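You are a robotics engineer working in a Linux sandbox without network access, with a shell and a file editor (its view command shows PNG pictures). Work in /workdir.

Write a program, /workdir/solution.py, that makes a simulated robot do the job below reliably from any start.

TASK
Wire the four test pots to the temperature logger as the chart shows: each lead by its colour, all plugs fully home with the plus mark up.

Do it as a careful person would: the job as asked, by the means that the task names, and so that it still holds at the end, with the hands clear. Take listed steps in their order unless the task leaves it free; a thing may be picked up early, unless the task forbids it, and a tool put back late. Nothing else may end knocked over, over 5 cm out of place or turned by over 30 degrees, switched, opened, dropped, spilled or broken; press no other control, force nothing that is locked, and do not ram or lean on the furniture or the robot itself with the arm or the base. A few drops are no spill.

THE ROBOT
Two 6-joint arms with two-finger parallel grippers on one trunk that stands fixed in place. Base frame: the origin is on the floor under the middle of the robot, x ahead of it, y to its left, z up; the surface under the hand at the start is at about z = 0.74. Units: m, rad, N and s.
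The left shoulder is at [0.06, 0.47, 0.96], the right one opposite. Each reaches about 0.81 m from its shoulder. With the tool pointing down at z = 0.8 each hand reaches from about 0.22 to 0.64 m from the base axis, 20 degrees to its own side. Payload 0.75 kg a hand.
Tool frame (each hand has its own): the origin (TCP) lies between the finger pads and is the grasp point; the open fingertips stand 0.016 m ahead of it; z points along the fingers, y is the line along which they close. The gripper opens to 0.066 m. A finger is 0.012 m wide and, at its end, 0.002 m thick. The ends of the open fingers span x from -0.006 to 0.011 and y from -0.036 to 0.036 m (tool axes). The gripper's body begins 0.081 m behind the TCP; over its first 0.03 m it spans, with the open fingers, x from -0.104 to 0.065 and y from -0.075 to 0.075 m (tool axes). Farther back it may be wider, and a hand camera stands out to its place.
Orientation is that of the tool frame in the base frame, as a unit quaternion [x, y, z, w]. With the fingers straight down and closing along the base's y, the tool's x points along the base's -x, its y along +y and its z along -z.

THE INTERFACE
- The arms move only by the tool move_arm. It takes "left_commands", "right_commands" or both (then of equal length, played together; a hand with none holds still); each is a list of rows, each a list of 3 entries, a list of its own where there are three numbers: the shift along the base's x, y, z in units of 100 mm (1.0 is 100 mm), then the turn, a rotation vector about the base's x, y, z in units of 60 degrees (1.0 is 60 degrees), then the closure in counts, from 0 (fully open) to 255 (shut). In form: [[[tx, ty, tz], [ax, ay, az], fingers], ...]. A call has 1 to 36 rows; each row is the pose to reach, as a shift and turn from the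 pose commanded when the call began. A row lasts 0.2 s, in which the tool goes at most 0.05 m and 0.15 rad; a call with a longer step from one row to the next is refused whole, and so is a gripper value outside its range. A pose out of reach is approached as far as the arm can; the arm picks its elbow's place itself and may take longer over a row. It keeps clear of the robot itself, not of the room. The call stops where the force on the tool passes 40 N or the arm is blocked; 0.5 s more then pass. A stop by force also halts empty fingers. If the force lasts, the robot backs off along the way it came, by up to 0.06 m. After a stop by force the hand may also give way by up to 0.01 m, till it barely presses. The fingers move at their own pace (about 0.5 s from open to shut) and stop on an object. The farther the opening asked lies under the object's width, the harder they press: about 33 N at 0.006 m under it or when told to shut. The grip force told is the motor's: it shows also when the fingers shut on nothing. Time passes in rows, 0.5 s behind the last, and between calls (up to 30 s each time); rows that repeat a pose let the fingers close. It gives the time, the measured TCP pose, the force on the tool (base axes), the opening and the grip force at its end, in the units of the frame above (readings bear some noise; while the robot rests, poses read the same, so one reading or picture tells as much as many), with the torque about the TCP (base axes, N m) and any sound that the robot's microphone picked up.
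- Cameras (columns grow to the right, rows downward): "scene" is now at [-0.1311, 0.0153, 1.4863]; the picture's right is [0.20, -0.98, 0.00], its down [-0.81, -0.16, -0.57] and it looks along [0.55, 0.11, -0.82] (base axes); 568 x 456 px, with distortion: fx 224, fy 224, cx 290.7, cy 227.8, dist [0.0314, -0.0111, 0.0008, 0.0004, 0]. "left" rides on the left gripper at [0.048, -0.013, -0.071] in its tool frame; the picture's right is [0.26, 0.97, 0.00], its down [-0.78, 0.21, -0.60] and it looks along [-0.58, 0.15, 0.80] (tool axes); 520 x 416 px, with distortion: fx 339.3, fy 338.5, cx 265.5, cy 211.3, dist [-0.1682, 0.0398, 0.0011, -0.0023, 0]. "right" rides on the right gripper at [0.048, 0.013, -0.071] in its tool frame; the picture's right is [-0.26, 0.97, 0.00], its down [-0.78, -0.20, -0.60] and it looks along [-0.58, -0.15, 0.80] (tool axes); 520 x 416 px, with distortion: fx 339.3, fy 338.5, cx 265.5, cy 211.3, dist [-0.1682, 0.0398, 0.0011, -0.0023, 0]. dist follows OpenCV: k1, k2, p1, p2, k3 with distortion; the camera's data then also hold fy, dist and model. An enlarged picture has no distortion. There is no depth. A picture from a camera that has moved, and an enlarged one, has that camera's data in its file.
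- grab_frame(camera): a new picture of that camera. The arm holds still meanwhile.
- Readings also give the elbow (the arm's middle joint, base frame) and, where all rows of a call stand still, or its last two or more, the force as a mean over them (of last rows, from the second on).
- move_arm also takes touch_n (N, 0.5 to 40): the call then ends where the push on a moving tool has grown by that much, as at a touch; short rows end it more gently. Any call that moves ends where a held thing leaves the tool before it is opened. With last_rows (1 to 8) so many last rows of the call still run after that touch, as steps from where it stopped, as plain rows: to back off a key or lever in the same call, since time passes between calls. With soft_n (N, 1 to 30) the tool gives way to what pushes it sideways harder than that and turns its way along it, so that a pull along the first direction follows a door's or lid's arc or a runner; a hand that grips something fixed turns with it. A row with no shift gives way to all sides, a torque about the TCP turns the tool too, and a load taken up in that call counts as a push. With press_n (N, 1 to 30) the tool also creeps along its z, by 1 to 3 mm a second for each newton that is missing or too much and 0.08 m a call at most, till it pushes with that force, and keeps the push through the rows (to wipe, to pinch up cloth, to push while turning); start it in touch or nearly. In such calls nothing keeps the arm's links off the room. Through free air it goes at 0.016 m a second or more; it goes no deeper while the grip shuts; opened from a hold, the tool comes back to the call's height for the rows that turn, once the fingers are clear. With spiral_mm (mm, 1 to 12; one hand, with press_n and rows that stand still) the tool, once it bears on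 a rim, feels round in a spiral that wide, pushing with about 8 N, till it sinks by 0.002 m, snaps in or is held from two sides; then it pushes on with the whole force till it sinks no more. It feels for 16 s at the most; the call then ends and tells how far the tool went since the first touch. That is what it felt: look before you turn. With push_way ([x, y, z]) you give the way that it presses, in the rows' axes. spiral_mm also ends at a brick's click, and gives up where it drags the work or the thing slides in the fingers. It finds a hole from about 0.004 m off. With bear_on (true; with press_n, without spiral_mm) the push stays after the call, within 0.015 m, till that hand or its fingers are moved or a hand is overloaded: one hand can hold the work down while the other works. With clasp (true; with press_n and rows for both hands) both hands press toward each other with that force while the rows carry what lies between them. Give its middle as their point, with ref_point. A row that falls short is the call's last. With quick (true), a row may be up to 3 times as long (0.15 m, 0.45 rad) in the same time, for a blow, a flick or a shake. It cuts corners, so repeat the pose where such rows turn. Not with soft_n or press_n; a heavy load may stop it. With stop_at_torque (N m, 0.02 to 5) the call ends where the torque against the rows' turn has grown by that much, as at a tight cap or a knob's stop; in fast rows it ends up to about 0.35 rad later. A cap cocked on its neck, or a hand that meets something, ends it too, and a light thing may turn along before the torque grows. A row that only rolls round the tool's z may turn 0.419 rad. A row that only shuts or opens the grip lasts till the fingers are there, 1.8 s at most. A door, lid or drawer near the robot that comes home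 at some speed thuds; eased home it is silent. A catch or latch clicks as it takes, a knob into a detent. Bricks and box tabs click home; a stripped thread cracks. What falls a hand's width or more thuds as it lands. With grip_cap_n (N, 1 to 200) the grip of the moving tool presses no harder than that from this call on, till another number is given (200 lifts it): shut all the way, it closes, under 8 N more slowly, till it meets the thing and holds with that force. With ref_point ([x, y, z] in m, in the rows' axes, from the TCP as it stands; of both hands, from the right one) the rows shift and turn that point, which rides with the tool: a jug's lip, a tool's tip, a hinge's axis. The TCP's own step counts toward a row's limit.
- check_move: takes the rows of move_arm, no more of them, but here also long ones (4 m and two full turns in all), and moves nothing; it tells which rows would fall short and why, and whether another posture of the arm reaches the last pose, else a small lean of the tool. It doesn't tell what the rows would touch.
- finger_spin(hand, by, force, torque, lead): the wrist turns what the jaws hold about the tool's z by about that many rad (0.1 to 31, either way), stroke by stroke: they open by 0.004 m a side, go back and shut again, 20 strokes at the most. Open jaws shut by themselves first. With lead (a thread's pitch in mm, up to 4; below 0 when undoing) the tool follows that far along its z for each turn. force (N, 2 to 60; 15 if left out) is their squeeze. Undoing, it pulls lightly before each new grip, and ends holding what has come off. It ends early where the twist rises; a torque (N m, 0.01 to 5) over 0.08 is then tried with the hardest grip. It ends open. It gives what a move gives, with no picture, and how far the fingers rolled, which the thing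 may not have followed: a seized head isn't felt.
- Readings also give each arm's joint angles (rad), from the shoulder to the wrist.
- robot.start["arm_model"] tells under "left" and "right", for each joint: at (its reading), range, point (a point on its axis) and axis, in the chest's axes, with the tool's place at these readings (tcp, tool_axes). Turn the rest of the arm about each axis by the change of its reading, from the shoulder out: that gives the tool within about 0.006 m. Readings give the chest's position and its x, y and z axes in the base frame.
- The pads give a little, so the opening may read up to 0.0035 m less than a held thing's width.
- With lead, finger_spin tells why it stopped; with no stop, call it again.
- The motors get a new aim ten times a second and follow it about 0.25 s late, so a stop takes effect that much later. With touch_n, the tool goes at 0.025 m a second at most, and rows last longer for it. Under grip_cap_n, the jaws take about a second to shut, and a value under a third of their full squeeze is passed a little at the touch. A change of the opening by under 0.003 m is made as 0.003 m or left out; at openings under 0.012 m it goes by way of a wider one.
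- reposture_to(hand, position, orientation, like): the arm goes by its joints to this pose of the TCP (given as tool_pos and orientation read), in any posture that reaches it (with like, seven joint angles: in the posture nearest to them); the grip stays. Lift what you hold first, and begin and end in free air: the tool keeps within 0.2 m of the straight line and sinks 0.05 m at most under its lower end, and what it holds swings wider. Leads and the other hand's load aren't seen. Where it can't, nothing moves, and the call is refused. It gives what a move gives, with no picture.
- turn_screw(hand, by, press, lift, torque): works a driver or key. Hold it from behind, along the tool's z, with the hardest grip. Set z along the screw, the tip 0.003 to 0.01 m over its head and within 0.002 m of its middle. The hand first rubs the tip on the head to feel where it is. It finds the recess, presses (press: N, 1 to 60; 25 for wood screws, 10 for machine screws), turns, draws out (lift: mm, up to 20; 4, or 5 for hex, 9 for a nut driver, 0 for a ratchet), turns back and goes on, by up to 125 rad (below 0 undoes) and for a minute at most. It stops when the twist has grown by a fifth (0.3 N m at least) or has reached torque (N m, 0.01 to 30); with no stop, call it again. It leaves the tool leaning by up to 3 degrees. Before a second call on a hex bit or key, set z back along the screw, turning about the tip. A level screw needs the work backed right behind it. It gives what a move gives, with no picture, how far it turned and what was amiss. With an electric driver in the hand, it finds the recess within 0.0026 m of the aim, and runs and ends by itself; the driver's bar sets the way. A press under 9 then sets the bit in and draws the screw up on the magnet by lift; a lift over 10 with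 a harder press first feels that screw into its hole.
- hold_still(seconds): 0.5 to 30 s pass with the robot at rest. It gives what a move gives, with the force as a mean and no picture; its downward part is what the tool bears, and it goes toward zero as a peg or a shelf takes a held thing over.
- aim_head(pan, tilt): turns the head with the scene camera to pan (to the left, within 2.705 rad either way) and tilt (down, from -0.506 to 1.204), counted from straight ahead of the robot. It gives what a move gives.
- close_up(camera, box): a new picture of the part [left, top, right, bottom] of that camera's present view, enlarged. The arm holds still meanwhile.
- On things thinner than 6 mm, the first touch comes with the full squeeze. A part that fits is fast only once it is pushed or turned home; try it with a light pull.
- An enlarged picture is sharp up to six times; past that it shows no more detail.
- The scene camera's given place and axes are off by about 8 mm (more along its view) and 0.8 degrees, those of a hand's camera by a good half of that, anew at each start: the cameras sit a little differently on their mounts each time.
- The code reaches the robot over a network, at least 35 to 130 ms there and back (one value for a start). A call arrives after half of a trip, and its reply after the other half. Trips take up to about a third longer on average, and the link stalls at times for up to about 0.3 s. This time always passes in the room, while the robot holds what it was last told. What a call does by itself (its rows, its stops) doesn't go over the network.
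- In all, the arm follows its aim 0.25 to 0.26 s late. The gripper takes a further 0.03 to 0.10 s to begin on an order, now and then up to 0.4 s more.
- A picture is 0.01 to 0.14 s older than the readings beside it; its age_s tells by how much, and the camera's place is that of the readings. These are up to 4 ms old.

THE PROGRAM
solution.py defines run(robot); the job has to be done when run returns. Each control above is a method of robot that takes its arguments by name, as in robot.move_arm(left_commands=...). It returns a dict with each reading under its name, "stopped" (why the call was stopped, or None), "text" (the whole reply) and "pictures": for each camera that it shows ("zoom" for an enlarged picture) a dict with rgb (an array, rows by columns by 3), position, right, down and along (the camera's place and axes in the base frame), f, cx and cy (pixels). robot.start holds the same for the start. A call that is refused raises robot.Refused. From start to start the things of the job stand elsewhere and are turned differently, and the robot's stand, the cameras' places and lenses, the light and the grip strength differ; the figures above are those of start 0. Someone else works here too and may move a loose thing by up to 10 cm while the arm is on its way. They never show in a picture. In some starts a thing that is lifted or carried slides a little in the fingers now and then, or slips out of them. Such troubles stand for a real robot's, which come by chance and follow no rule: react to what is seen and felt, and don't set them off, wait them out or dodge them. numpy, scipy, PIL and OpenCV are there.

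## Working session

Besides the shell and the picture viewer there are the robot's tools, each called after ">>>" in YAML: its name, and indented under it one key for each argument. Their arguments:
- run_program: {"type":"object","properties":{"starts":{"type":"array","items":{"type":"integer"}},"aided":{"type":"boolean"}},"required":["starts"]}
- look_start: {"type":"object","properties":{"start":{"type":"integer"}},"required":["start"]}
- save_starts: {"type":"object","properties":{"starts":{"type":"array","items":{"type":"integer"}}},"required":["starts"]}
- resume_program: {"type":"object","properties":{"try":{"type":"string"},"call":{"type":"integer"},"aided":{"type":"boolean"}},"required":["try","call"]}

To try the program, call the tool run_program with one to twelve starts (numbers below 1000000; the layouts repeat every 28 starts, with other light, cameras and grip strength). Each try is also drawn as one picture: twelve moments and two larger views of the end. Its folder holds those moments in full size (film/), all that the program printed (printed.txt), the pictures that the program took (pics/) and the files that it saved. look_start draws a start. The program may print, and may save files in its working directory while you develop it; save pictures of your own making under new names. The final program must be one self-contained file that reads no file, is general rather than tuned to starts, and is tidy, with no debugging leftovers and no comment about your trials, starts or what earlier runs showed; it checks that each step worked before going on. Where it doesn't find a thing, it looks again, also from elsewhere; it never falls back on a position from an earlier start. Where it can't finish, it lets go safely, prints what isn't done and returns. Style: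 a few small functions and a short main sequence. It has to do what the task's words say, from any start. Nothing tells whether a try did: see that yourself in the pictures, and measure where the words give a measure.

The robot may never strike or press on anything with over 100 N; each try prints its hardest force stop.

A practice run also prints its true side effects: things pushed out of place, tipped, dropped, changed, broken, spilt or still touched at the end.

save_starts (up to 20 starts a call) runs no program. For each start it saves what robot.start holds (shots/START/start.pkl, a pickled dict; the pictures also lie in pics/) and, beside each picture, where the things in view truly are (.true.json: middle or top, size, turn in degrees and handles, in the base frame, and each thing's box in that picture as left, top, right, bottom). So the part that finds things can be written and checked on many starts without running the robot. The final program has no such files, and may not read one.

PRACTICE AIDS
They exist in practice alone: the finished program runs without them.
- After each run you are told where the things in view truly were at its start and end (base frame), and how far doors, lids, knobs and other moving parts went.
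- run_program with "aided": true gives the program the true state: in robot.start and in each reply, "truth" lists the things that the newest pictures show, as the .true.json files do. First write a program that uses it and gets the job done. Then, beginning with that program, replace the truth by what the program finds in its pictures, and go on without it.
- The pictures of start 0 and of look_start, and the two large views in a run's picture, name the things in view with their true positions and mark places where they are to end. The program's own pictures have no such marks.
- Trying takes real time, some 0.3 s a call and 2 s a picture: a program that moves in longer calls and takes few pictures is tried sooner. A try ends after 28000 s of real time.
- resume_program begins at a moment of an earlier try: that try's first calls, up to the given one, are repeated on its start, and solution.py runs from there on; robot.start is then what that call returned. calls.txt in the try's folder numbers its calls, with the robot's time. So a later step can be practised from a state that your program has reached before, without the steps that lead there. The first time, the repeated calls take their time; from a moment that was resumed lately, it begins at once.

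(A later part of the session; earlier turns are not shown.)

```bash
cd /workdir && ls && wc -l core.py && sed -n 1,360p core.py
```

```text
__pycache__
ba.py
ba2.py
bear.pkl
claims
col.py
core.py
core_a.py
core_c.py
core_d.py
dbg.py
dev.py
exp1.py
kin.py
meas.py
mont.py
o1.txt
o2.txt
pfit.py
pics
rec.py
runs
shots
solution.py
start0
stub.py
sv.py
t1.py
t10.py
t11.py
t12.py
t13.py
t14.py
t15.py
t16.py
t17.py
t18.py
t19.py
t2.py
t20.py
t21.py
t22.py
t3.py
t4.py
t5.py
t6.py
t7.py
t8.py
t9.py
tips.py
v
1043 core.py
"""Wires the four test pots to the temperature logger as the chart shows.

Plug and socket frames: x is the way of insertion, y left, z up; the origin lies
between the pins (holes) on the mating face, so both frames coincide when a plug is home.
"""
import contextlib
import itertools

import cv2
import numpy as np
from numpy.linalg import inv, norm
from scipy import ndimage
from scipy.optimize import least_squares

MM = 0.001
DEG = np.pi / 180
TABLE = 0.74
GRID = 2 * MM

# Plugs: body size, marks on the top face; per colour its hue, hue range and least saturation.
BODY = np.array([34.3, 25.2, 12.7]) * MM
PIN, TAIL = 14.5 * MM, 48 * MM
PLUS, MINUS = np.array([[-8.7, -5.25, 6.35], [-8.5, 5.95, 6.35]]) * MM
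COLOURS = {"orange": (22, 12, 0.45), "yellow": (49, 12, 0.40),
           "green": (131, 35, 0.20), "purple": (275, 28, 0.18)}

# Leads: length, the widest span of their plugs, and the headings along the loop that they make at rest.
LEAD, SPAN = 0.45, 0.385
HALF_LOOP = np.array([-14, -54, -60, -30, 10, 40, 76, 89, 89]) * DEG
LOOP = np.r_[HALF_LOOP, np.pi - HALF_LOOP[::-1]]

# Sockets: place along the row, and printed marks as (y, z, area, dark) in mm.
SOCKET_HEIGHT = 40 * MM
ROW = {"pot 1": 0.310, "pot 2": 0.195, "CH 1": 0.075, "CH 2": 0.025,
       "CH 3": -0.025, "CH 4": -0.075, "pot 3": -0.195, "pot 4": -0.310}
HOLES = [(5.5, 0, 28, 1), (-5.5, 0, 21, 1)]
CHANNEL_MARKS = HOLES + [(-9.55, -14.9, 34, 0), (14.0, 21.75, 57, 0), (1.05, 21.8, 68, 0)]
POT_MARKS = HOLES + [(-10.55, -13.45, 34, 1), (17.95, -27.3, 27, 1), (9.55, -27.7, 32, 1),
                     (0.35, -28.0, 31, 1), (-8.3, -28.05, 35, 1), (-16.05, -28.0, 27, 1)]

# Hand (tool frame): the fingertip's lowest corner, one finger's wedge, the edges of the body.
FINGERTIP = np.array([0.0105, 0, 0.016])
FINGER = np.array([(x, y, 0.016) for x in (-0.006, 0.011) for y in (0.0008, 0.003)]
                  + [(x, y, -0.02) for x in (-0.009, 0.017) for y in (0.0016, 0.015)])
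HAND = np.array(list(itertools.product((-0.104, -0.05, 0, 0.065), (-0.075, 0, 0.075), (-0.081, -0.111))))
FULL_GAP, NARROW_GAP = 0.066, 0.035
TILTS = np.array([2, 8, 13, 18, 22, 26, 30, 33, 36, 39, 42]) * DEG

# Arm: lengths of upper arm, forearm and hand; per joint half the dead band of its friction (rad) and its stiffness.
PLATFORM = 0.165
UPPER_ARM, FOREARM, WRIST = 0.306, 0.300, 0.200
PLAY = np.array([3, 18, 6, 3.5, 3.5, 3.5]) * 1e-3
STIFFNESS = np.array([120, 280, 340, 60, 180, 60])

# Head: pan and tilt from which the bench is looked at.
GAZES = [(0.05, 0.75), (0.2, 0.85), (-0.1, 0.65)]


class Setback(Exception):
    """A step did not work out; it may be tried again."""


def first_to_work(step, choices):
    """Tries a step with one choice after the other until it works out."""
    for choice in choices[:-1]:
        try:
            return step(choice)
        except Setback as setback:
            print(f"trying again: {setback}")
    return step(choices[-1])


# ---------------------------------------------------------------- geometry

def frame(shift=(0, 0, 0), turn=(0, 0, 0)):
    pose = np.eye(4)
    pose[:3, :3] = cv2.Rodrigues(np.array(turn, float))[0]
    pose[:3, 3] = shift
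    return pose


def apply(pose, points):
    return np.asarray(points, float) @ pose[:3, :3].T + pose[:3, 3]


def offset(start, end):
    """Shift and turn (base axes) that lead from one pose to another."""
    turn = end[:3, :3] @ start[:3, :3].T
    axis = np.array([turn[2, 1] - turn[1, 2], turn[0, 2] - turn[2, 0], turn[1, 0] - turn[0, 1]]) / 2
    angle = np.arctan2(norm(axis), (np.trace(turn) - 1) / 2)
    return np.r_[end[:3, 3] - start[:3, 3], axis * angle / max(norm(axis), 1e-12)]


def yaw(pose):
    return np.arctan2(pose[1, 0], pose[0, 0])


def raised(pose, height):
    return frame((0, 0, height)) @ pose


def from_axes(x, y, z, origin):
    pose = frame(origin)
    u, _, v = np.linalg.svd(np.column_stack([x, y, z]))
    pose[:3, :3] = u @ v
    return pose


def refine(guess, misfit, doubt, start=None):
    """The pose near `guess` with the least misfit; `doubt` is the guess's error in mm and degrees."""
    unit = np.repeat(doubt, 6 // len(doubt)) * np.repeat([MM, DEG], 3)

    def pose(step):
        return guess @ frame(*np.split(step * unit, 2))

    def residuals(step):
        errors = misfit(pose(step))
        return np.r_[np.sign(errors) * np.sqrt(4 * np.log1p(errors ** 2 / 4)), step]

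    first = np.zeros(6) if start is None else offset(np.eye(4), inv(guess) @ start) / unit
    return pose(least_squares(lambda shifted: residuals(shifted - 1), first + 1, max_nfev=30, ftol=1e-4).x - 1)


# ---------------------------------------------------------------- pictures

class View:
    """A picture with its camera's lens and pose."""

    def __init__(self, picture, pose=None):
        self.rgb = np.ascontiguousarray(picture["rgb"], np.uint8)
        self.focal = np.array([picture["f"], picture.get("fy", picture["f"])])
        self.centre = np.array([picture["cx"], picture["cy"]])
        self.dist = np.array(picture.get("dist", np.zeros(5)), float)
        self.clear = np.ones(self.rgb.shape[:2], np.uint8)
        self.pose = from_axes(*(picture[key] for key in ("right", "down", "along", "position"))) if pose is None else pose

    def project(self, points):
        local = apply(inv(self.pose), points)
        depth = np.maximum(local[..., 2], MM)
        x, y = np.clip(local[..., 0] / depth, -1.5, 1.5), np.clip(local[..., 1] / depth, -1.5, 1.5)
        k1, k2, p1, p2, k3 = self.dist
        r = x * x + y * y
        gain = 1 + r * (k1 + r * (k2 + r * k3))
        bent = [x * gain + 2 * p1 * x * y + p2 * (r + 2 * x * x),
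                y * gain + 2 * p2 * x * y + p1 * (r + 2 * y * y)]
        return np.stack(bent, -1) * self.focal + self.centre

    def at_height(self, point, height):
        """Slides a point along its line of sight to this height."""
        ray = point - self.pose[:3, 3]
        return point + ray * (height - point[2]) / ray[2]

    def sample(self, points, picture=None):
        """What the picture shows at a grid of points; zero outside it."""
        pixels = self.project(points).astype(np.float32)
        return cv2.remap(self.rgb if picture is None else picture, pixels[..., 0], pixels[..., 1], cv2.INTER_LINEAR)

    def cover(self, corners):
        """Notes that a convex thing in the foreground hides a part of the picture."""
        cv2.fillConvexPoly(self.clear, cv2.convexHull(np.round(self.project(corners)).astype(np.int32)), 0)


class Camera:
    def __init__(self, robot, name):
        self.robot, self.name = robot, name
        self.lens = robot.start["pictures"][name]

    def look(self):
        self.lens = self.robot.grab_frame(camera=self.name)["pictures"][self.name]
        return View(self.lens)

    def zoom(self, point, times, pose=None):
        """An enlarged picture around a point; `pose` is the camera's, if it has moved."""
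        whole = View(self.lens, pose)
        size = np.array(whole.rgb.shape[1::-1])
        corner = np.clip(whole.project(point) - size / times / 2, 0, size - size / times)
        box = [int(v) for v in np.r_[corner, corner + size / times]]
        return View(self.robot.close_up(camera=self.name, box=box)["pictures"]["zoom"])


def face_grid(pose, ys, zs, step):
    """Points on a pose's y-z plane, laid out as one sees it from the front (ranges in mm)."""
    y, z = np.meshgrid(np.arange(ys[1], ys[0], -step), np.arange(zs[1], zs[0], -step))
    return apply(pose, np.stack([0 * y, y, z], -1) * MM)


def disc(size):
    return cv2.getStructuringElement(cv2.MORPH_ELLIPSE, (int(size) | 1,) * 2)


def blobs(mask):
    """Label picture, then centre (column, row), area and size of each connected patch."""
    _, labels, stats, centres = cv2.connectedComponentsWithStats(mask.astype(np.uint8))
    return labels, centres[1:], stats[1:, 4], stats[1:, 2:4]


def hsv_of(rgb):
    return cv2.cvtColor(cv2.GaussianBlur(rgb.astype(np.float32) / 255, (0, 0), 0.8), cv2.COLOR_RGB2HSV)


def tinted(hsv, hue, spread, saturation):
    return (abs(hsv[..., 0] - hue) < spread) & (hsv[..., 1] > saturation) & (hsv[..., 2] > 0.15)


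# ---------------------------------------------------------------- sockets

def marks_of(socket):
    """The marks on the face that bears this socket, its own holes first."""
    if socket.startswith("pot"):
        return np.array(POT_MARKS)
    channels = sorted((ROW[name] - ROW[socket] for name in ROW if name.startswith("CH")), key=abs)
    return np.vstack([np.array(CHANNEL_MARKS) + [y / MM, 0, 0, 0] for y in channels])


def marks_seen(view, face, width, height, step=0.25):
    """Small dark and bright patches on a face, as rows of (y, z, area, dark) in mm."""
    grid = face_grid(face, (-width, width), (-height, height), step)
    red = cv2.GaussianBlur(view.sample(grid)[..., 0].astype(np.float32), (0, 0), 1)
    hidden = view.sample(grid, view.clear) == 0
    wide, narrow = (np.ones((int(size / step) | 1,) * 2, np.uint8) for size in (10, 6))
    ground, ink = cv2.morphologyEx(red, cv2.MORPH_OPEN, narrow), cv2.dilate(red, narrow)
    masks = [(2 * red > ground + ink) & (ink > 1.5 * ground), red < 0.66 * cv2.morphologyEx(red, cv2.MORPH_CLOSE, wide)]
    found = []
    for dark, mask in enumerate(masks):
        _, centres, areas, sizes = blobs(mask | hidden)
        found += [(*([width, height] - centre * step), area * step ** 2, dark)
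                  for centre, area, size in zip(centres, areas, sizes)
                  if area * step ** 2 > 8 and size.max() * step < 16 and size.max() < 1.9 * size.min()]
    return np.array(found).reshape(-1, 4)


def match(model, seen, reach):
    """Pairs of model marks and seen marks of the same kind and size within `reach` mm."""
    apart = norm(model[:, None, :2] - seen[None, :, :2], axis=2)
    alike = (model[:, None, 3] == seen[None, :, 3]) & (abs(np.log(seen[None, :, 2] / model[:, None, 2])) < 0.45)
    apart = np.where(alike, apart, np.inf)
    good = apart.min(1, initial=np.inf) < reach
    return np.flatnonzero(good), apart[good].argmin(1) if good.any() else []


def spot_holes(view, guess, model, reach):
    """Moves the guess onto the pair of holes around which most marks fit."""
    seen = marks_seen(view, guess, reach + abs(model[:, 0]).max() + 15, reach + 40)
    options = []
    for left, right in itertools.permutations(seen[seen[:, 3] == 1], 2):
        span, middle = left[:2] - right[:2], (left[:2] + right[:2]) / 2
        if 9 < span[0] < 13.5 and abs(span[1]) < 1.6 and left[2] > right[2] and norm(middle) < reach:
            turn = np.array([[span[0], span[1]], [-span[1], span[0]]]) / 11
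            placed = np.c_[model[:, :2] @ turn + middle, model[:, 2] * np.linalg.det(turn), model[:, 3]]
            fits = match(placed, seen, 2.5 + 0.06 * norm(model[:, :2], axis=1))[0]
            if 0 in fits and 1 in fits:
                options.append((2 * norm(middle) / reach - len(fits), middle, span))
    if not options:
        raise Setback("the socket's holes are not in view")
    _, middle, span = min(options, key=lambda option: option[0])
    pose = guess @ frame((0, *middle * MM), (np.arctan2(span[1], span[0]), 0, 0))
    pose[:3, 3] += (pose[:3, 3] - view.pose[:3, 3]) * (11 / norm(span) - 1)
    return pose


def find_socket(view, guess, socket, reach, doubt):
    """The socket's pose, and how many marks bear it out."""
    model = marks_of(socket)
    pose = spot_holes(view, guess, model, reach)
    pixel = view.focal[0] * MM / norm(pose[:3, 3] - view.pose[:3, 3])
    for slack in (0.06, 0.02, 0):
        seen = marks_seen(view, pose, abs(model[:, 0]).max() + 20, 45)
        known, found = match(model, seen, 1.0 + slack * (30 + norm(model[:, :2], axis=1)))
        if len(known) < 2:
            raise Setback("the socket's marks don't fit")
        points = np.c_[np.zeros(len(known)), model[known, :2]] * MM
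        pixels = view.project(apply(pose, np.c_[np.zeros(len(known)), seen[found, :2]] * MM))
        noise = np.hypot(0.2, 0.06 * pixel)
        pose = refine(guess, lambda p: (view.project(apply(p, points)) - pixels).ravel() / noise, doubt, pose)
    return pose, len(known)


def fit_holes(view, guess, doubt):
    """The socket's pose from as much of its holes' rims as the pins leave in view."""
    holes = np.array(HOLES)

    def misfit(pose, points):
        eye, points = apply(inv(pose), view.pose[:3, 3]), apply(inv(pose), points)
        on_face = (eye + (points - eye) * eye[0] / (eye[0] - points[:, :1]))[:, 1:] / MM
        return (norm(on_face[:, None] - holes[:, :2], axis=2) - np.sqrt(holes[:, 2] / np.pi)).min(1)

    grid = face_grid(guess, (-12, 12), (-6.5, 6.5), 0.2)
    red = cv2.GaussianBlur(view.sample(grid)[..., 0].astype(np.float32), (0, 0), 1.2)
    clear = ndimage.binary_erosion(view.sample(grid, view.clear), iterations=2)
    dark = ndimage.binary_fill_holes(red < 0.66 * np.percentile(red * clear, 85))
    rims, pose = grid[dark & ~ndimage.binary_erosion(dark) & clear], guess
    for reach in (3, 1.5, 0.6):
        rim = rims[abs(misfit(pose, rims)) < reach]
        if len(rim) < 35:
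            raise Setback("the socket's holes are hidden")
        pose = refine(guess, lambda p: misfit(p, rim) / reach, doubt, pose)
    return pose


# ---------------------------------------------------------------- plugs

def rounded_body(radius=1.9 * MM):
    ways = np.array([way for way in itertools.product((0, 0.5, 1), repeat=3) if max(way) == 1])
    corner = BODY / 2 - radius + radius * ways / norm(ways, axis=1)[:, None]
    return np.vstack([corner * signs for signs in itertools.product((1, -1), repeat=3)]) - [BODY[0] / 2, 0, 0]


SHELL = rounded_body()
MIDDLE = np.array([-BODY[0] / 2, 0, 0])


def outline(corners):
    """The corners of the convex outline around some pixels, and the outward normal of each side."""
    hull = corners[cv2.convexHull(corners.astype(np.float32), returnPoints=False)[:, 0]]
    sides = np.roll(hull, -1, 0) - hull
    return hull, np.c_[sides[:, 1], -sides[:, 0]] / np.maximum(norm(sides, axis=1), 1e-9)[:, None]


def edges_near(chroma, corners, reach, count=120):
    """The pixels near an outline at which the colour falls off most steeply, where it clearly does."""
    hull, normals = outline(corners)
    ring = np.vstack([hull, hull[:1]])
    along = np.r_[0, np.cumsum(norm(np.diff(ring, axis=0), axis=1))]
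    stations = (np.arange(count) + 0.5) / count * along[-1]
    points = np.stack([np.interp(stations, along, values) for values in ring.T], -1)
    rays = points[:, None] + np.arange(-reach, reach, 0.25)[:, None] * normals[np.searchsorted(along, stations) - 1, None]
    fall = -ndimage.gaussian_filter1d(ndimage.map_coordinates(chroma, rays.T[::-1], order=1, mode="nearest"), 3, 0, 1)
    steepest = fall.argmax(0)
    clear = (fall.max(0) > 0.012 * np.percentile(chroma, 99.5)) & (steepest > 0) & (steepest < len(fall) - 1)
    return rays[np.arange(count), steepest][clear]


def plus_near(view, plug):
    """The pixel in the middle of the plus mark, as a list of one, or of none if there is no such mark."""
    x, y = np.mgrid[-5.5:5.6:0.25, -5.5:5.6:0.25]
    grid = apply(plug, PLUS + np.stack([x, y, 0 * x], -1) * MM)
    shade = cv2.GaussianBlur(view.sample(grid).max(2).astype(np.float32), (0, 0), 1)
    labels, _, areas, sizes = blobs(shade < 0.8 * cv2.morphologyEx(shade, cv2.MORPH_CLOSE, disc(18)))
    marks = np.flatnonzero((areas > 150) & (areas < 640) & (sizes.min(1) > 16))
    return np.array([view.project(grid[labels == 1 + mark].mean(0)) for mark in marks[:1]]).reshape(-1, 2)


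def table_grid(xs, ys, step):
    """Points at the height of a lying plug's middle; rows run along x, columns along y."""
    x, y = np.meshgrid(np.arange(*xs, step), np.arange(*ys, step), indexing="ij")
    return np.stack([x, y, np.full_like(x, TABLE + BODY[2] / 2)], -1)


def spot_plugs(show, grid, colour, headings):
    """Rough poses of the plugs of one colour, the clearest first; `show` gives the colours seen at a grid of points."""
    low, hsv, high = (hsv_of(show(grid + [0, 0, z])) for z in (-5 * MM, 0, 5 * MM))
    tint = (tinted(low, *COLOURS[colour]) & tinted(high, *COLOURS[colour])).astype(np.float32)
    dark = ((hsv[..., 2] < 0.45 * np.percentile(hsv[..., 2], 75)) * (1 - tint)).astype(np.float32)
    step = norm(grid[0, 1] - grid[0, 0]) / MM
    u, v = np.mgrid[-int(30 / step):int(30 / step) + 1, -int(30 / step):int(30 / step) + 1] * step
    scores = []
    for heading in headings:
        x, y = u * np.cos(heading) + v * np.sin(heading), abs(v * np.cos(heading) - u * np.sin(heading))
        body, boot = (abs(x) < 18) & (y < 12.5), (abs(x + 24) < 4) & (y < 3)
        rim = (abs(x) < 25) & (y < 19) & ~body
```

```bash
cd /workdir && sed -n 360,720p core.py
```

```text
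        rim = (abs(x) < 25) & (y < 19) & ~body
        scores.append(cv2.filter2D(tint, -1, body / body.sum() - 0.5 * rim / rim.sum())
                      + cv2.filter2D(dark, -1, 0.3 * boot / boot.sum()))
    best, found = np.max(scores, 0), []
    while best.max() > 0.55:
        at = np.unravel_index(best.argmax(), best.shape)
        heading = headings[np.argmax([score[at] for score in scores])]
        found.append(frame(grid[at], (0, 0, heading)) @ frame(-MIDDLE))
        best[norm(grid - grid[at], axis=2) < 0.023] = 0
    return found


def fit_plug(view, guess, colour, doubt):
    """The plug's pose from its outline and its plus mark, and whether that mark is seen."""
    pixel = view.focal[0] * MM / norm(apply(guess, MIDDLE) - view.pose[:3, 3])
    chroma = cv2.GaussianBlur(view.rgb @ np.cos((COLOURS[colour][0] - np.array([0, 120, 240])) * DEG), (0, 0), 0.8)
    noise, pose = np.hypot(0.5, 0.08 * pixel), guess
    for reach in (6, 4, 2, 1, 0.6):
        edge = edges_near(chroma, view.project(apply(pose, SHELL)), reach * pixel + 2)
        if len(edge) < 55:
            raise Setback(f"the {colour} plug's outline is unclear")
        plus = plus_near(view, pose)[:reach < 4]

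        def misfit(pose):
            hull, normals = outline(view.project(apply(pose, SHELL)))
            outside = (edge @ normals.T - (hull * normals).sum(1)).max(1)
            return np.r_[outside / 2, (plus - view.project(apply(pose, PLUS))).ravel()] / (reach * noise)

        pose = refine(guess, misfit, doubt, pose)
    return pose, len(plus) > 0


# ---------------------------------------------------------------- arms

def grasp(tilt, height=MM):
    """The tool's pose in the frame of a plug that it holds by the sides, leaning forward, the tips at this height."""
    return frame((-0.0205, 0, height - BODY[2] / 2), (0, np.pi - tilt, 0)) @ frame(-FINGERTIP)


class Arm:
    """One arm and its camera. `aim` is the commanded posture; `error` is by how much the joints are off their readings."""

    def __init__(self, robot, side):
        self.robot, self.side = robot, side
        model = robot.start["arm_model"][side]
        chest = from_axes(*robot.start["chest axes"], robot.start["chest position"])
        self.zero, self.range, points, axes = (np.delete(model[key], 2, 0) for key in ("at", "range", "point", "axis"))
        self.points, self.axes = apply(chest, points), axes @ chest[:3, :3].T
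        self.tool = chest @ from_axes(*model["tool_axes"], model["tcp"])
        self.error = np.zeros(6)
        self.take(robot.start)
        self.aim, self.grip, self.shift, self.held = self.joints, 0, np.eye(4), None
        self.camera = Camera(robot, side)
        self.mount = self.given_mount = inv(self.pose) @ View(self.camera.lens).pose

    def take(self, reply):
        *axis, w = reply[self.side + "_orientation"]
        turn = np.array(axis) * 2 * np.arctan2(norm(axis), w) / max(norm(axis), 1e-9)
        self.locate(frame(reply[self.side + "_tool_pos"], turn), np.delete(reply[self.side + "_joint angles"], 2))
        self.gap = reply[self.side + "_finger_gap"]
        self.force = np.array(reply[self.side + "_force"])
        self.stopped, self.heard = reply["stopped"], reply.get("heard") or ""

    def locate(self, pose, joints):
        """Works out the true posture and pose from the ones that are read."""
        self.joints = self.solve(pose, joints) + self.error
        self.pose = self.forward(self.joints)[0]

    def forward(self, joints):
        """The tool's pose at these joint angles, and its Jacobian."""
        link, axes, points = np.eye(4), [], []
        for axis, point, angle in zip(self.axes, self.points, joints - self.zero):
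            axes.append(link[:3, :3] @ axis)
            points.append(apply(link, point))
            turn = frame(turn=axis * angle)
            link = link @ frame(point - apply(turn, point)) @ turn
        pose = link @ self.tool
        return pose, np.vstack([np.cross(axes, pose[:3, 3] - np.array(points)).T, np.transpose(axes)])

    def solve(self, target, joints, count=6):
        """Joint angles for a pose; with count 3, for its position alone and with the wrist as it is."""
        joints = joints.copy()
        for _ in range(40):
            pose, jacobian = self.forward(joints)
            error, jacobian = offset(pose, target)[:count], jacobian[:count, :count]
            step = np.linalg.solve(jacobian.T @ jacobian + 1e-4 * np.eye(count), jacobian.T @ error)
            joints[:count] += step / max(1, abs(step).max() / 0.4)
            joints[2] = max(joints[2], 0.3)
            if norm(error) < 2e-5:
                break
        return joints

    def posture(self, target, near=None):
        """Joint angles for a pose, with the wrist bent the way that keeps the forearm nearly unrolled."""
        near = self.joints if near is None else near
        joints = self.solve(target, near)
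        options = [joints, np.r_[joints[:3], joints[3] + np.pi, -joints[4], joints[5] + np.pi]]
        for option in options:
            option[3:] = (option[3:] + np.pi) % (2 * np.pi) - np.pi
        return min(options, key=lambda q: abs(q[3]) + 0.3 * abs(q - near).sum() + 9 * (abs(q[5]) > 2.9))

    def strain(self, pose):
        """How awkward a pose is: by a stretched elbow, a straight wrist, or the hand's nearness to the robot's platform."""
        wrist = apply(pose, (0, 0, -WRIST)) - self.points[1]
        reach, room = norm(wrist), apply(pose, HAND)[:, 0].min() - PLATFORM
        if reach > 0.597 or room < 0:
            return np.inf
        along = (reach ** 2 + UPPER_ARM ** 2 - FOREARM ** 2) / (2 * reach)
        up = np.cross(wrist, np.cross((0, 0, 1), wrist))
        elbow = wrist * along / reach + up / norm(up) * np.sqrt(UPPER_ARM ** 2 - along ** 2)
        bend = norm(np.cross((wrist - elbow) / FOREARM, pose[:3, 2]))
        return (max(reach - 0.54, 0) / 0.02) ** 2 + (max(0.3 - bend, 0) / 0.1) ** 2 + (max(0.035 - room, 0) / 0.012) ** 2

    def send(self, aims):
        """Commands a series of postures, in rows that are short enough."""
        path = [self.aim]
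        for aim in aims:
            step = offset(self.forward(path[-1])[0], self.forward(aim)[0])
            count = int(max(norm(step[:3]) / 0.04, norm(step[3:]) / 0.12)) + 1
            path += list(np.linspace(path[-1], aim, count + 1)[1:])
        for at in range(0, len(path) - 1, 36):
            start, *poses = (self.forward(aim - self.error)[0] for aim in path[at:at + 37])
            steps = [offset(start, pose) for pose in poses]
            rows = [[list(step[:3] * 10), list(step[3:] / (60 * DEG)), self.grip] for step in steps]
            self.take(self.robot.move_arm(**{self.side + "_commands": rows}))
            self.aim = self.joints if self.stopped else path[at + len(rows)]
            if self.stopped:
                raise Setback(f"the {self.side} arm {self.stopped}")

    def move(self, *targets, pace=0.02, free=True):
        """Goes straight through the poses, each joint commanded ahead by its dead band."""
        begin, here, aims = self.joints, self.joints, [self.aim]
        for target in targets:
            first, last = here, self.posture(target, here)
            start = self.forward(first)[0]
            way = offset(start, self.forward(last)[0])
            count = int(max(norm(way[:3]) / pace, norm(way[3:]) / 0.08, abs(last - first).max() / 0.15)) + 1
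            for share in np.r_[1:count, count - 0.4, count - 0.1, count] / count:
                joints = self.solve(frame(start[:3, 3] + share * way[:3]), first + share * (last - first), 3)
                moving = abs(joints - here) > 0.3e-3
                aims.append(np.where(moving, joints + np.sign(joints - here) * PLAY, aims[-1] + joints - here))
                here = joints
        self.send(aims[1:])
        if free:
            lead = aims[-1] - here
            slid = (self.joints - begin) * np.sign(lead) > 2e-3 if len(aims) < 8 else abs(lead) > 0.9 * PLAY
            self.aim = np.where(slid, self.joints + lead, self.aim)

    def glide(self, aim):
        """Eases the command over to another posture."""
        count = int(abs(aim - self.aim).max() / 0.025) + 2
        self.send([self.aim + (aim - self.aim) * share / count for share in range(1, count + 1)])

    def push(self, plug, force):
        """Bears on the held plug along its pins, at a pose, with this force beyond the joints' friction."""
        joints = self.solve(plug @ inv(self.held), self.joints)
        pose, jacobian = self.forward(joints)
        way = plug[:3, 0] * np.sign(force)
        torques = jacobian.T @ np.r_[way, np.cross(plug[:3, 3] - pose[:3, 3], way)] * abs(force)
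        turning = np.linalg.lstsq(jacobian, np.r_[way, 0, 0, 0], rcond=1e-3)[0]
        self.glide(joints + np.clip(turning / 0.3, -1, 1) * PLAY + torques / STIFFNESS)

    def open_to(self, gap):
        self.grip = int(round(255 * (1 - gap / FULL_GAP)))
        self.send([self.aim])

    def zoom(self, point, times):
        view = self.camera.zoom(point, times, self.pose @ self.mount)
        self.locate(view.pose @ inv(self.given_mount), self.joints - self.error)
        view.pose = self.pose @ self.mount
        for side in (1, -1):
            view.cover(apply(self.pose, (FINGER + [0, self.gap / 2, 0]) * [1, side, 1]))
        return view

    def level(self, seen, true):
        """Learns the joints' errors, which mostly cancel at the tool's tip, from a thing whose true axes are known."""
        in_tool = inv(self.pose) @ seen
        spread = inv(self.forward(self.posture(self.over(0.35, 0.28, 0.8)))[1]) * np.repeat([3.5 * MM, 2.3 * DEG], 3)
        for _ in range(2):
            step = spread @ np.linalg.pinv(self.forward(self.joints)[1][3:] @ spread) @ offset(self.pose @ in_tool, true)[3:]
            self.error, self.joints, self.aim = self.error + step, self.joints + step, self.aim + step
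            self.pose = self.forward(self.joints)[0]
        return self.pose @ in_tool

    def over(self, x, y, z):
        """The pose that points straight down at a place on this arm's own side."""
        return frame((x, y * np.sign(self.points[1, 1]), z), (0, np.pi, 0))

    def park(self):
        """Goes out of the head camera's way, high beside the bench."""
        self.move(self.over(0.30, 0.54, 1.0), pace=0.03)

    def calibrate(self):
        """Finds where the hand camera truly sits, from the corners of the open fingertips."""
        views = [View(self.camera.lens), self.camera.look()]
        x, y = np.meshgrid(np.arange(-25, 28, 0.1), np.arange(12, 62, 0.1), indexing="ij")
        sums, pulls = np.zeros((3, 3)), np.zeros(3)
        for side in (1, -1):
            grid = np.stack([x * MM, side * y * MM, np.full_like(x, FINGERTIP[2])], -1)
            shade = np.max([view.sample(apply(view.pose @ inv(self.mount), grid)).max(2) for view in views], 0)
            finger, ground = np.percentile(shade, [10, 80])
            dark = cv2.morphologyEx((shade < 0.6 * finger + 0.4 * ground).astype(np.uint8), cv2.MORPH_OPEN, disc(5))
            labels, _, areas, _ = blobs(dark)
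            corner = np.argmax(np.where(labels == 1 + areas.argmax(), 0.83 * x - 0.56 * y, -np.inf))
            ray = grid.reshape(-1, 3)[corner] - self.mount[:3, 3]
            across = np.eye(3) - np.outer(ray, ray) / (ray @ ray)
            sums, pulls = sums + across, pulls + across @ (FINGERTIP + [0, side * FULL_GAP / 2, 0])
        self.mount = frame(np.linalg.solve(sums, pulls) - self.mount[:3, 3]) @ self.mount


# ---------------------------------------------------------------- the bench

def blue_row(view):
    """Roughly where the logger's front is: the place at which the blue of logger and pots fits best."""
    x, y = np.meshgrid(np.arange(0.3, 0.8, 0.005), np.arange(-0.35, 0.35, 0.005))
    places = np.stack([x, y, np.full_like(x, TABLE)], -1)

    def blue(*spots):
        rgb = np.array([view.sample(places + spot) for spot in itertools.product(*spots)]) / view.rgb.mean((0, 1))
        return np.clip((rgb[..., 2] - rgb[..., 0]) / (rgb.sum(-1) + 1e-3), 0, 0.06).mean(0)

    logger = np.linspace(-0.1, 0.1, 11)
    pots = [ROW[name] + side for name in ROW if name.startswith("pot") for side in (-0.03, 0, 0.03)]
    score = (blue([0], logger, [0.005, 0.015, 0.05, 0.09]) + blue([0.01, 0.07], logger, [0.098])
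             + blue([0.04], pots, [0.07, 0.08]) - blue([-0.012, -0.03], logger, [0])
             - blue([0], [-0.125, 0.125], [0.01, 0.03, 0.05]))
    return frame(places.reshape(-1, 3)[score.argmax()] + [0, 0, SOCKET_HEIGHT])


def find_row(eye):
    """The pose of the row of sockets, in the middle of the logger's front."""
    guess = blue_row(View(eye.lens))
    view = eye.zoom(guess[:3, 3], 6)
    pose, count = find_socket(view, guess @ frame((0, ROW["CH 2"], 0)), "CH 2", 45, (40, 3))
    if count < 14:
        raise Setback("the logger's front is not in view")
    left, right = (view.at_height(apply(pose, (0, y - ROW["CH 2"], 0)), TABLE + SOCKET_HEIGHT) for y in (0.1, -0.1))
    return frame((left + right) / 2, (0, 0, np.arctan2(right[0] - left[0], left[1] - right[1])))


def flat_chart(view):
    """The colours of the chart's leads from top to bottom, and the chart seen squarely, with 60 pixels to a line."""
    hsv, bars = hsv_of(view.rgb), {}
    for colour, tint in COLOURS.items():
        labels, _, _, sizes = blobs(tinted(hsv, *tint))
        if sizes[:, 0].max(initial=0) < 80:
            raise Setback(f"the chart's {colour} lead is not in view")
        rows, columns = np.nonzero(labels == 1 + sizes[:, 0].argmax())
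        ends = np.array([columns.min(), columns.max()])
        bars[colour] = np.c_[ends, np.polyval(np.polyfit(columns, rows, 1), ends)]
    colours = sorted(bars, key=lambda colour: bars[colour][0, 1])
    square = np.array([(x, 37.0 + 60 * line) for line in range(4) for x in (120, 370)])
    warp = cv2.findHomography(np.vstack([bars[colour] for colour in colours]), square)[0]
    return colours, cv2.warpPerspective(view.rgb[..., 0], warp, (490, 240))


def pair_off(prints, labels):
    """For each piece of print the name of the label that shows the same."""
    def likeness(names):
        return sum(cv2.matchTemplate(labels[name], piece, cv2.TM_CCOEFF_NORMED).max() for name, piece in zip(names, prints))

    second, best = sorted(itertools.permutations(labels), key=likeness)[-2:]
    if likeness(best) - likeness(second) < 0.12:
        raise Setback("the chart is hard to read")
    return best


def read_chart(eye, row):
    """For each colour the pot and the channel that the chart joins with it."""
    colours, chart = flat_chart(eye.zoom(apply(row, (0.26, 0, 0.12)), 3.2))
    around, z = np.meshgrid(np.arange(1, -1, -0.0155), np.arange(90, 35, -0.7))
    wall = np.stack([75 - 45 * np.cos(around), 45 * np.sin(around), z], -1) * MM
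    number = face_grid(np.eye(4), (-28, -4), (10, 34), 0.44)
    pots, channels = {}, {}
    for middle in (0.25, 0, -0.25):
        view = eye.zoom(apply(row, (0.05, middle, 0.03)), 5)
        for name in (name for name in ROW if abs(ROW[name] - middle) < 0.1):
            labels, points = (pots, wall) if middle else (channels, number)
            labels[name] = view.sample(apply(row, points + [0, ROW[name], 0]))[..., 0]
    lines = np.split(chart, 4)
    return dict(zip(colours, zip(pair_off([line[14:46, 12:110] for line in lines], pots),
                                 pair_off([line[12:48, 440:468] for line in lines], channels))))


class Bench:
    """The sockets and the chart, and the table as the head camera last showed it."""

    def __init__(self, robot, gaze):
        self.eye, self.gaze = Camera(robot, "scene"), None
        self.turn_head(gaze)
        self.row = find_row(self.eye)
        self.chart = read_chart(self.eye, self.row)
        self.sockets = {name: self.row @ frame((0, y, 0)) for name, y in ROW.items()}
        self.grid = table_grid((0.18, self.row[0, 3] + 0.06), (-0.6, 0.7), GRID)

    def turn_head(self, gaze):
        if gaze != self.gaze:
            self.eye.robot.aim_head(pan=gaze[0], tilt=gaze[1])
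            self.eye.look()
            self.gaze = gaze

    def survey(self, gaze):
        """Maps the table, and for each colour how far each place is from anything of that colour."""
        self.turn_head(gaze)
        self.tiles = [self.eye.zoom((self.row[0, 3] - 0.13, y, TABLE), 3.8) for y in (0.42, 0.05, -0.32)]
        self.map = self.show(self.grid)
        self.room = {colour: ndimage.distance_transform_edt(~tinted(hsv_of(self.map), hue, spread, 0.8 * least), GRID)
                     for colour, (hue, spread, least) in COLOURS.items()}

    def show(self, grid):
        rgb = np.max([tile.sample(grid) for tile in self.tiles], 0)
        x, y, _ = np.moveaxis(apply(inv(self.row), grid), 2, 0)
        rgb[(rgb.max(2) == 0) | (x > -0.006) & (abs(y) < 0.35)] = np.median(rgb, (0, 1))
        return rgb

    def tile(self, pose):
        return min(self.tiles, key=lambda view: norm(view.project(pose[:3, 3]) / view.rgb.shape[1::-1] - 0.5))

    def loose(self, colour, count):
        """The plugs of this colour that lie on the table, from left to right."""
        return sorted(spot_plugs(self.show, self.grid, colour, np.arange(0, 360, 10) * DEG)[:count], key=lambda plug: -plug[1, 3])

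    def holds(self, name, colour, depth):
        """Whether a plug of this colour is at the socket, with its middle at about this depth."""
        x, y = np.meshgrid(np.arange(-14, 15), np.arange(-9, 10))
        top = apply(self.sockets[name], np.stack([x * MM + depth, y * MM, np.full(x.shape, BODY[2] / 2)], -1))
        return tinted(hsv_of(self.tile(self.sockets[name]).sample(top)), *COLOURS[colour]).mean() > 0.8

    def clashes(self, tool):
        """Whether the hand's body would meet logger or pots."""
        x, y, z = apply(inv(self.row) @ tool, HAND).T
        return ((abs(y) < 0.38) & ((x > -0.005) & (z < 0.07) | (x > 0.025) & (abs(y) > 0.13) & (z < 0.118))).any()

    def clearance(self, plug, colours, xs=(-0.04, -0.03, -0.02, -0.01, 0, 0.01)):
        """How near plugs and leads of these colours come to the axis of a plug that lies there."""
        cells = (apply(plug, [(x, 0, 0) for x in xs]) - self.grid[0, 0])[:, :2].T / GRID
        return min(ndimage.map_coordinates(self.room[colour], cells, order=0, mode="nearest").min() for colour in colours)


# ---------------------------------------------------------------- handling

def get_bearings(arm, bench, back):
    """Looks at the whole logger with the hand camera, to relate this arm to the head camera."""
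    side = np.sign(arm.points[1, 1])
    stand = bench.row @ frame((-back, 0.035 * side, 0.10), (0, 0, -15 * DEG * side))
    arm.move(stand @ frame(turn=(0, 135 * DEG, 0)), pace=0.03)
    socket = bench.sockets["CH 2"]
    seen, count = find_socket(arm.zoom(socket[:3, 3], 1), socket, "CH 2", 80, (20, 4))
    if count < 13:
        raise Setback(f"the {arm.side} hand camera doesn't show the logger")
    arm.shift = arm.level(seen, socket) @ inv(socket)


def sight_plug(arm, guess, colour):
    """The pose of a plug that lies under the hand."""
    x, y, _ = middle = apply(guess, MIDDLE)
    view = arm.zoom(middle, 1.4)
    grid = table_grid((x - 0.06, x + 0.06), (y - 0.06, y + 0.06), 1.5 * MM) + [0, 0, middle[2] - TABLE - BODY[2] / 2]
    near = [plug for plug in spot_plugs(view.sample, grid, colour, yaw(guess) + np.arange(-15, 16, 5) * DEG)
            if norm(apply(plug, MIDDLE) - middle) < 0.025]
    if not near:
```

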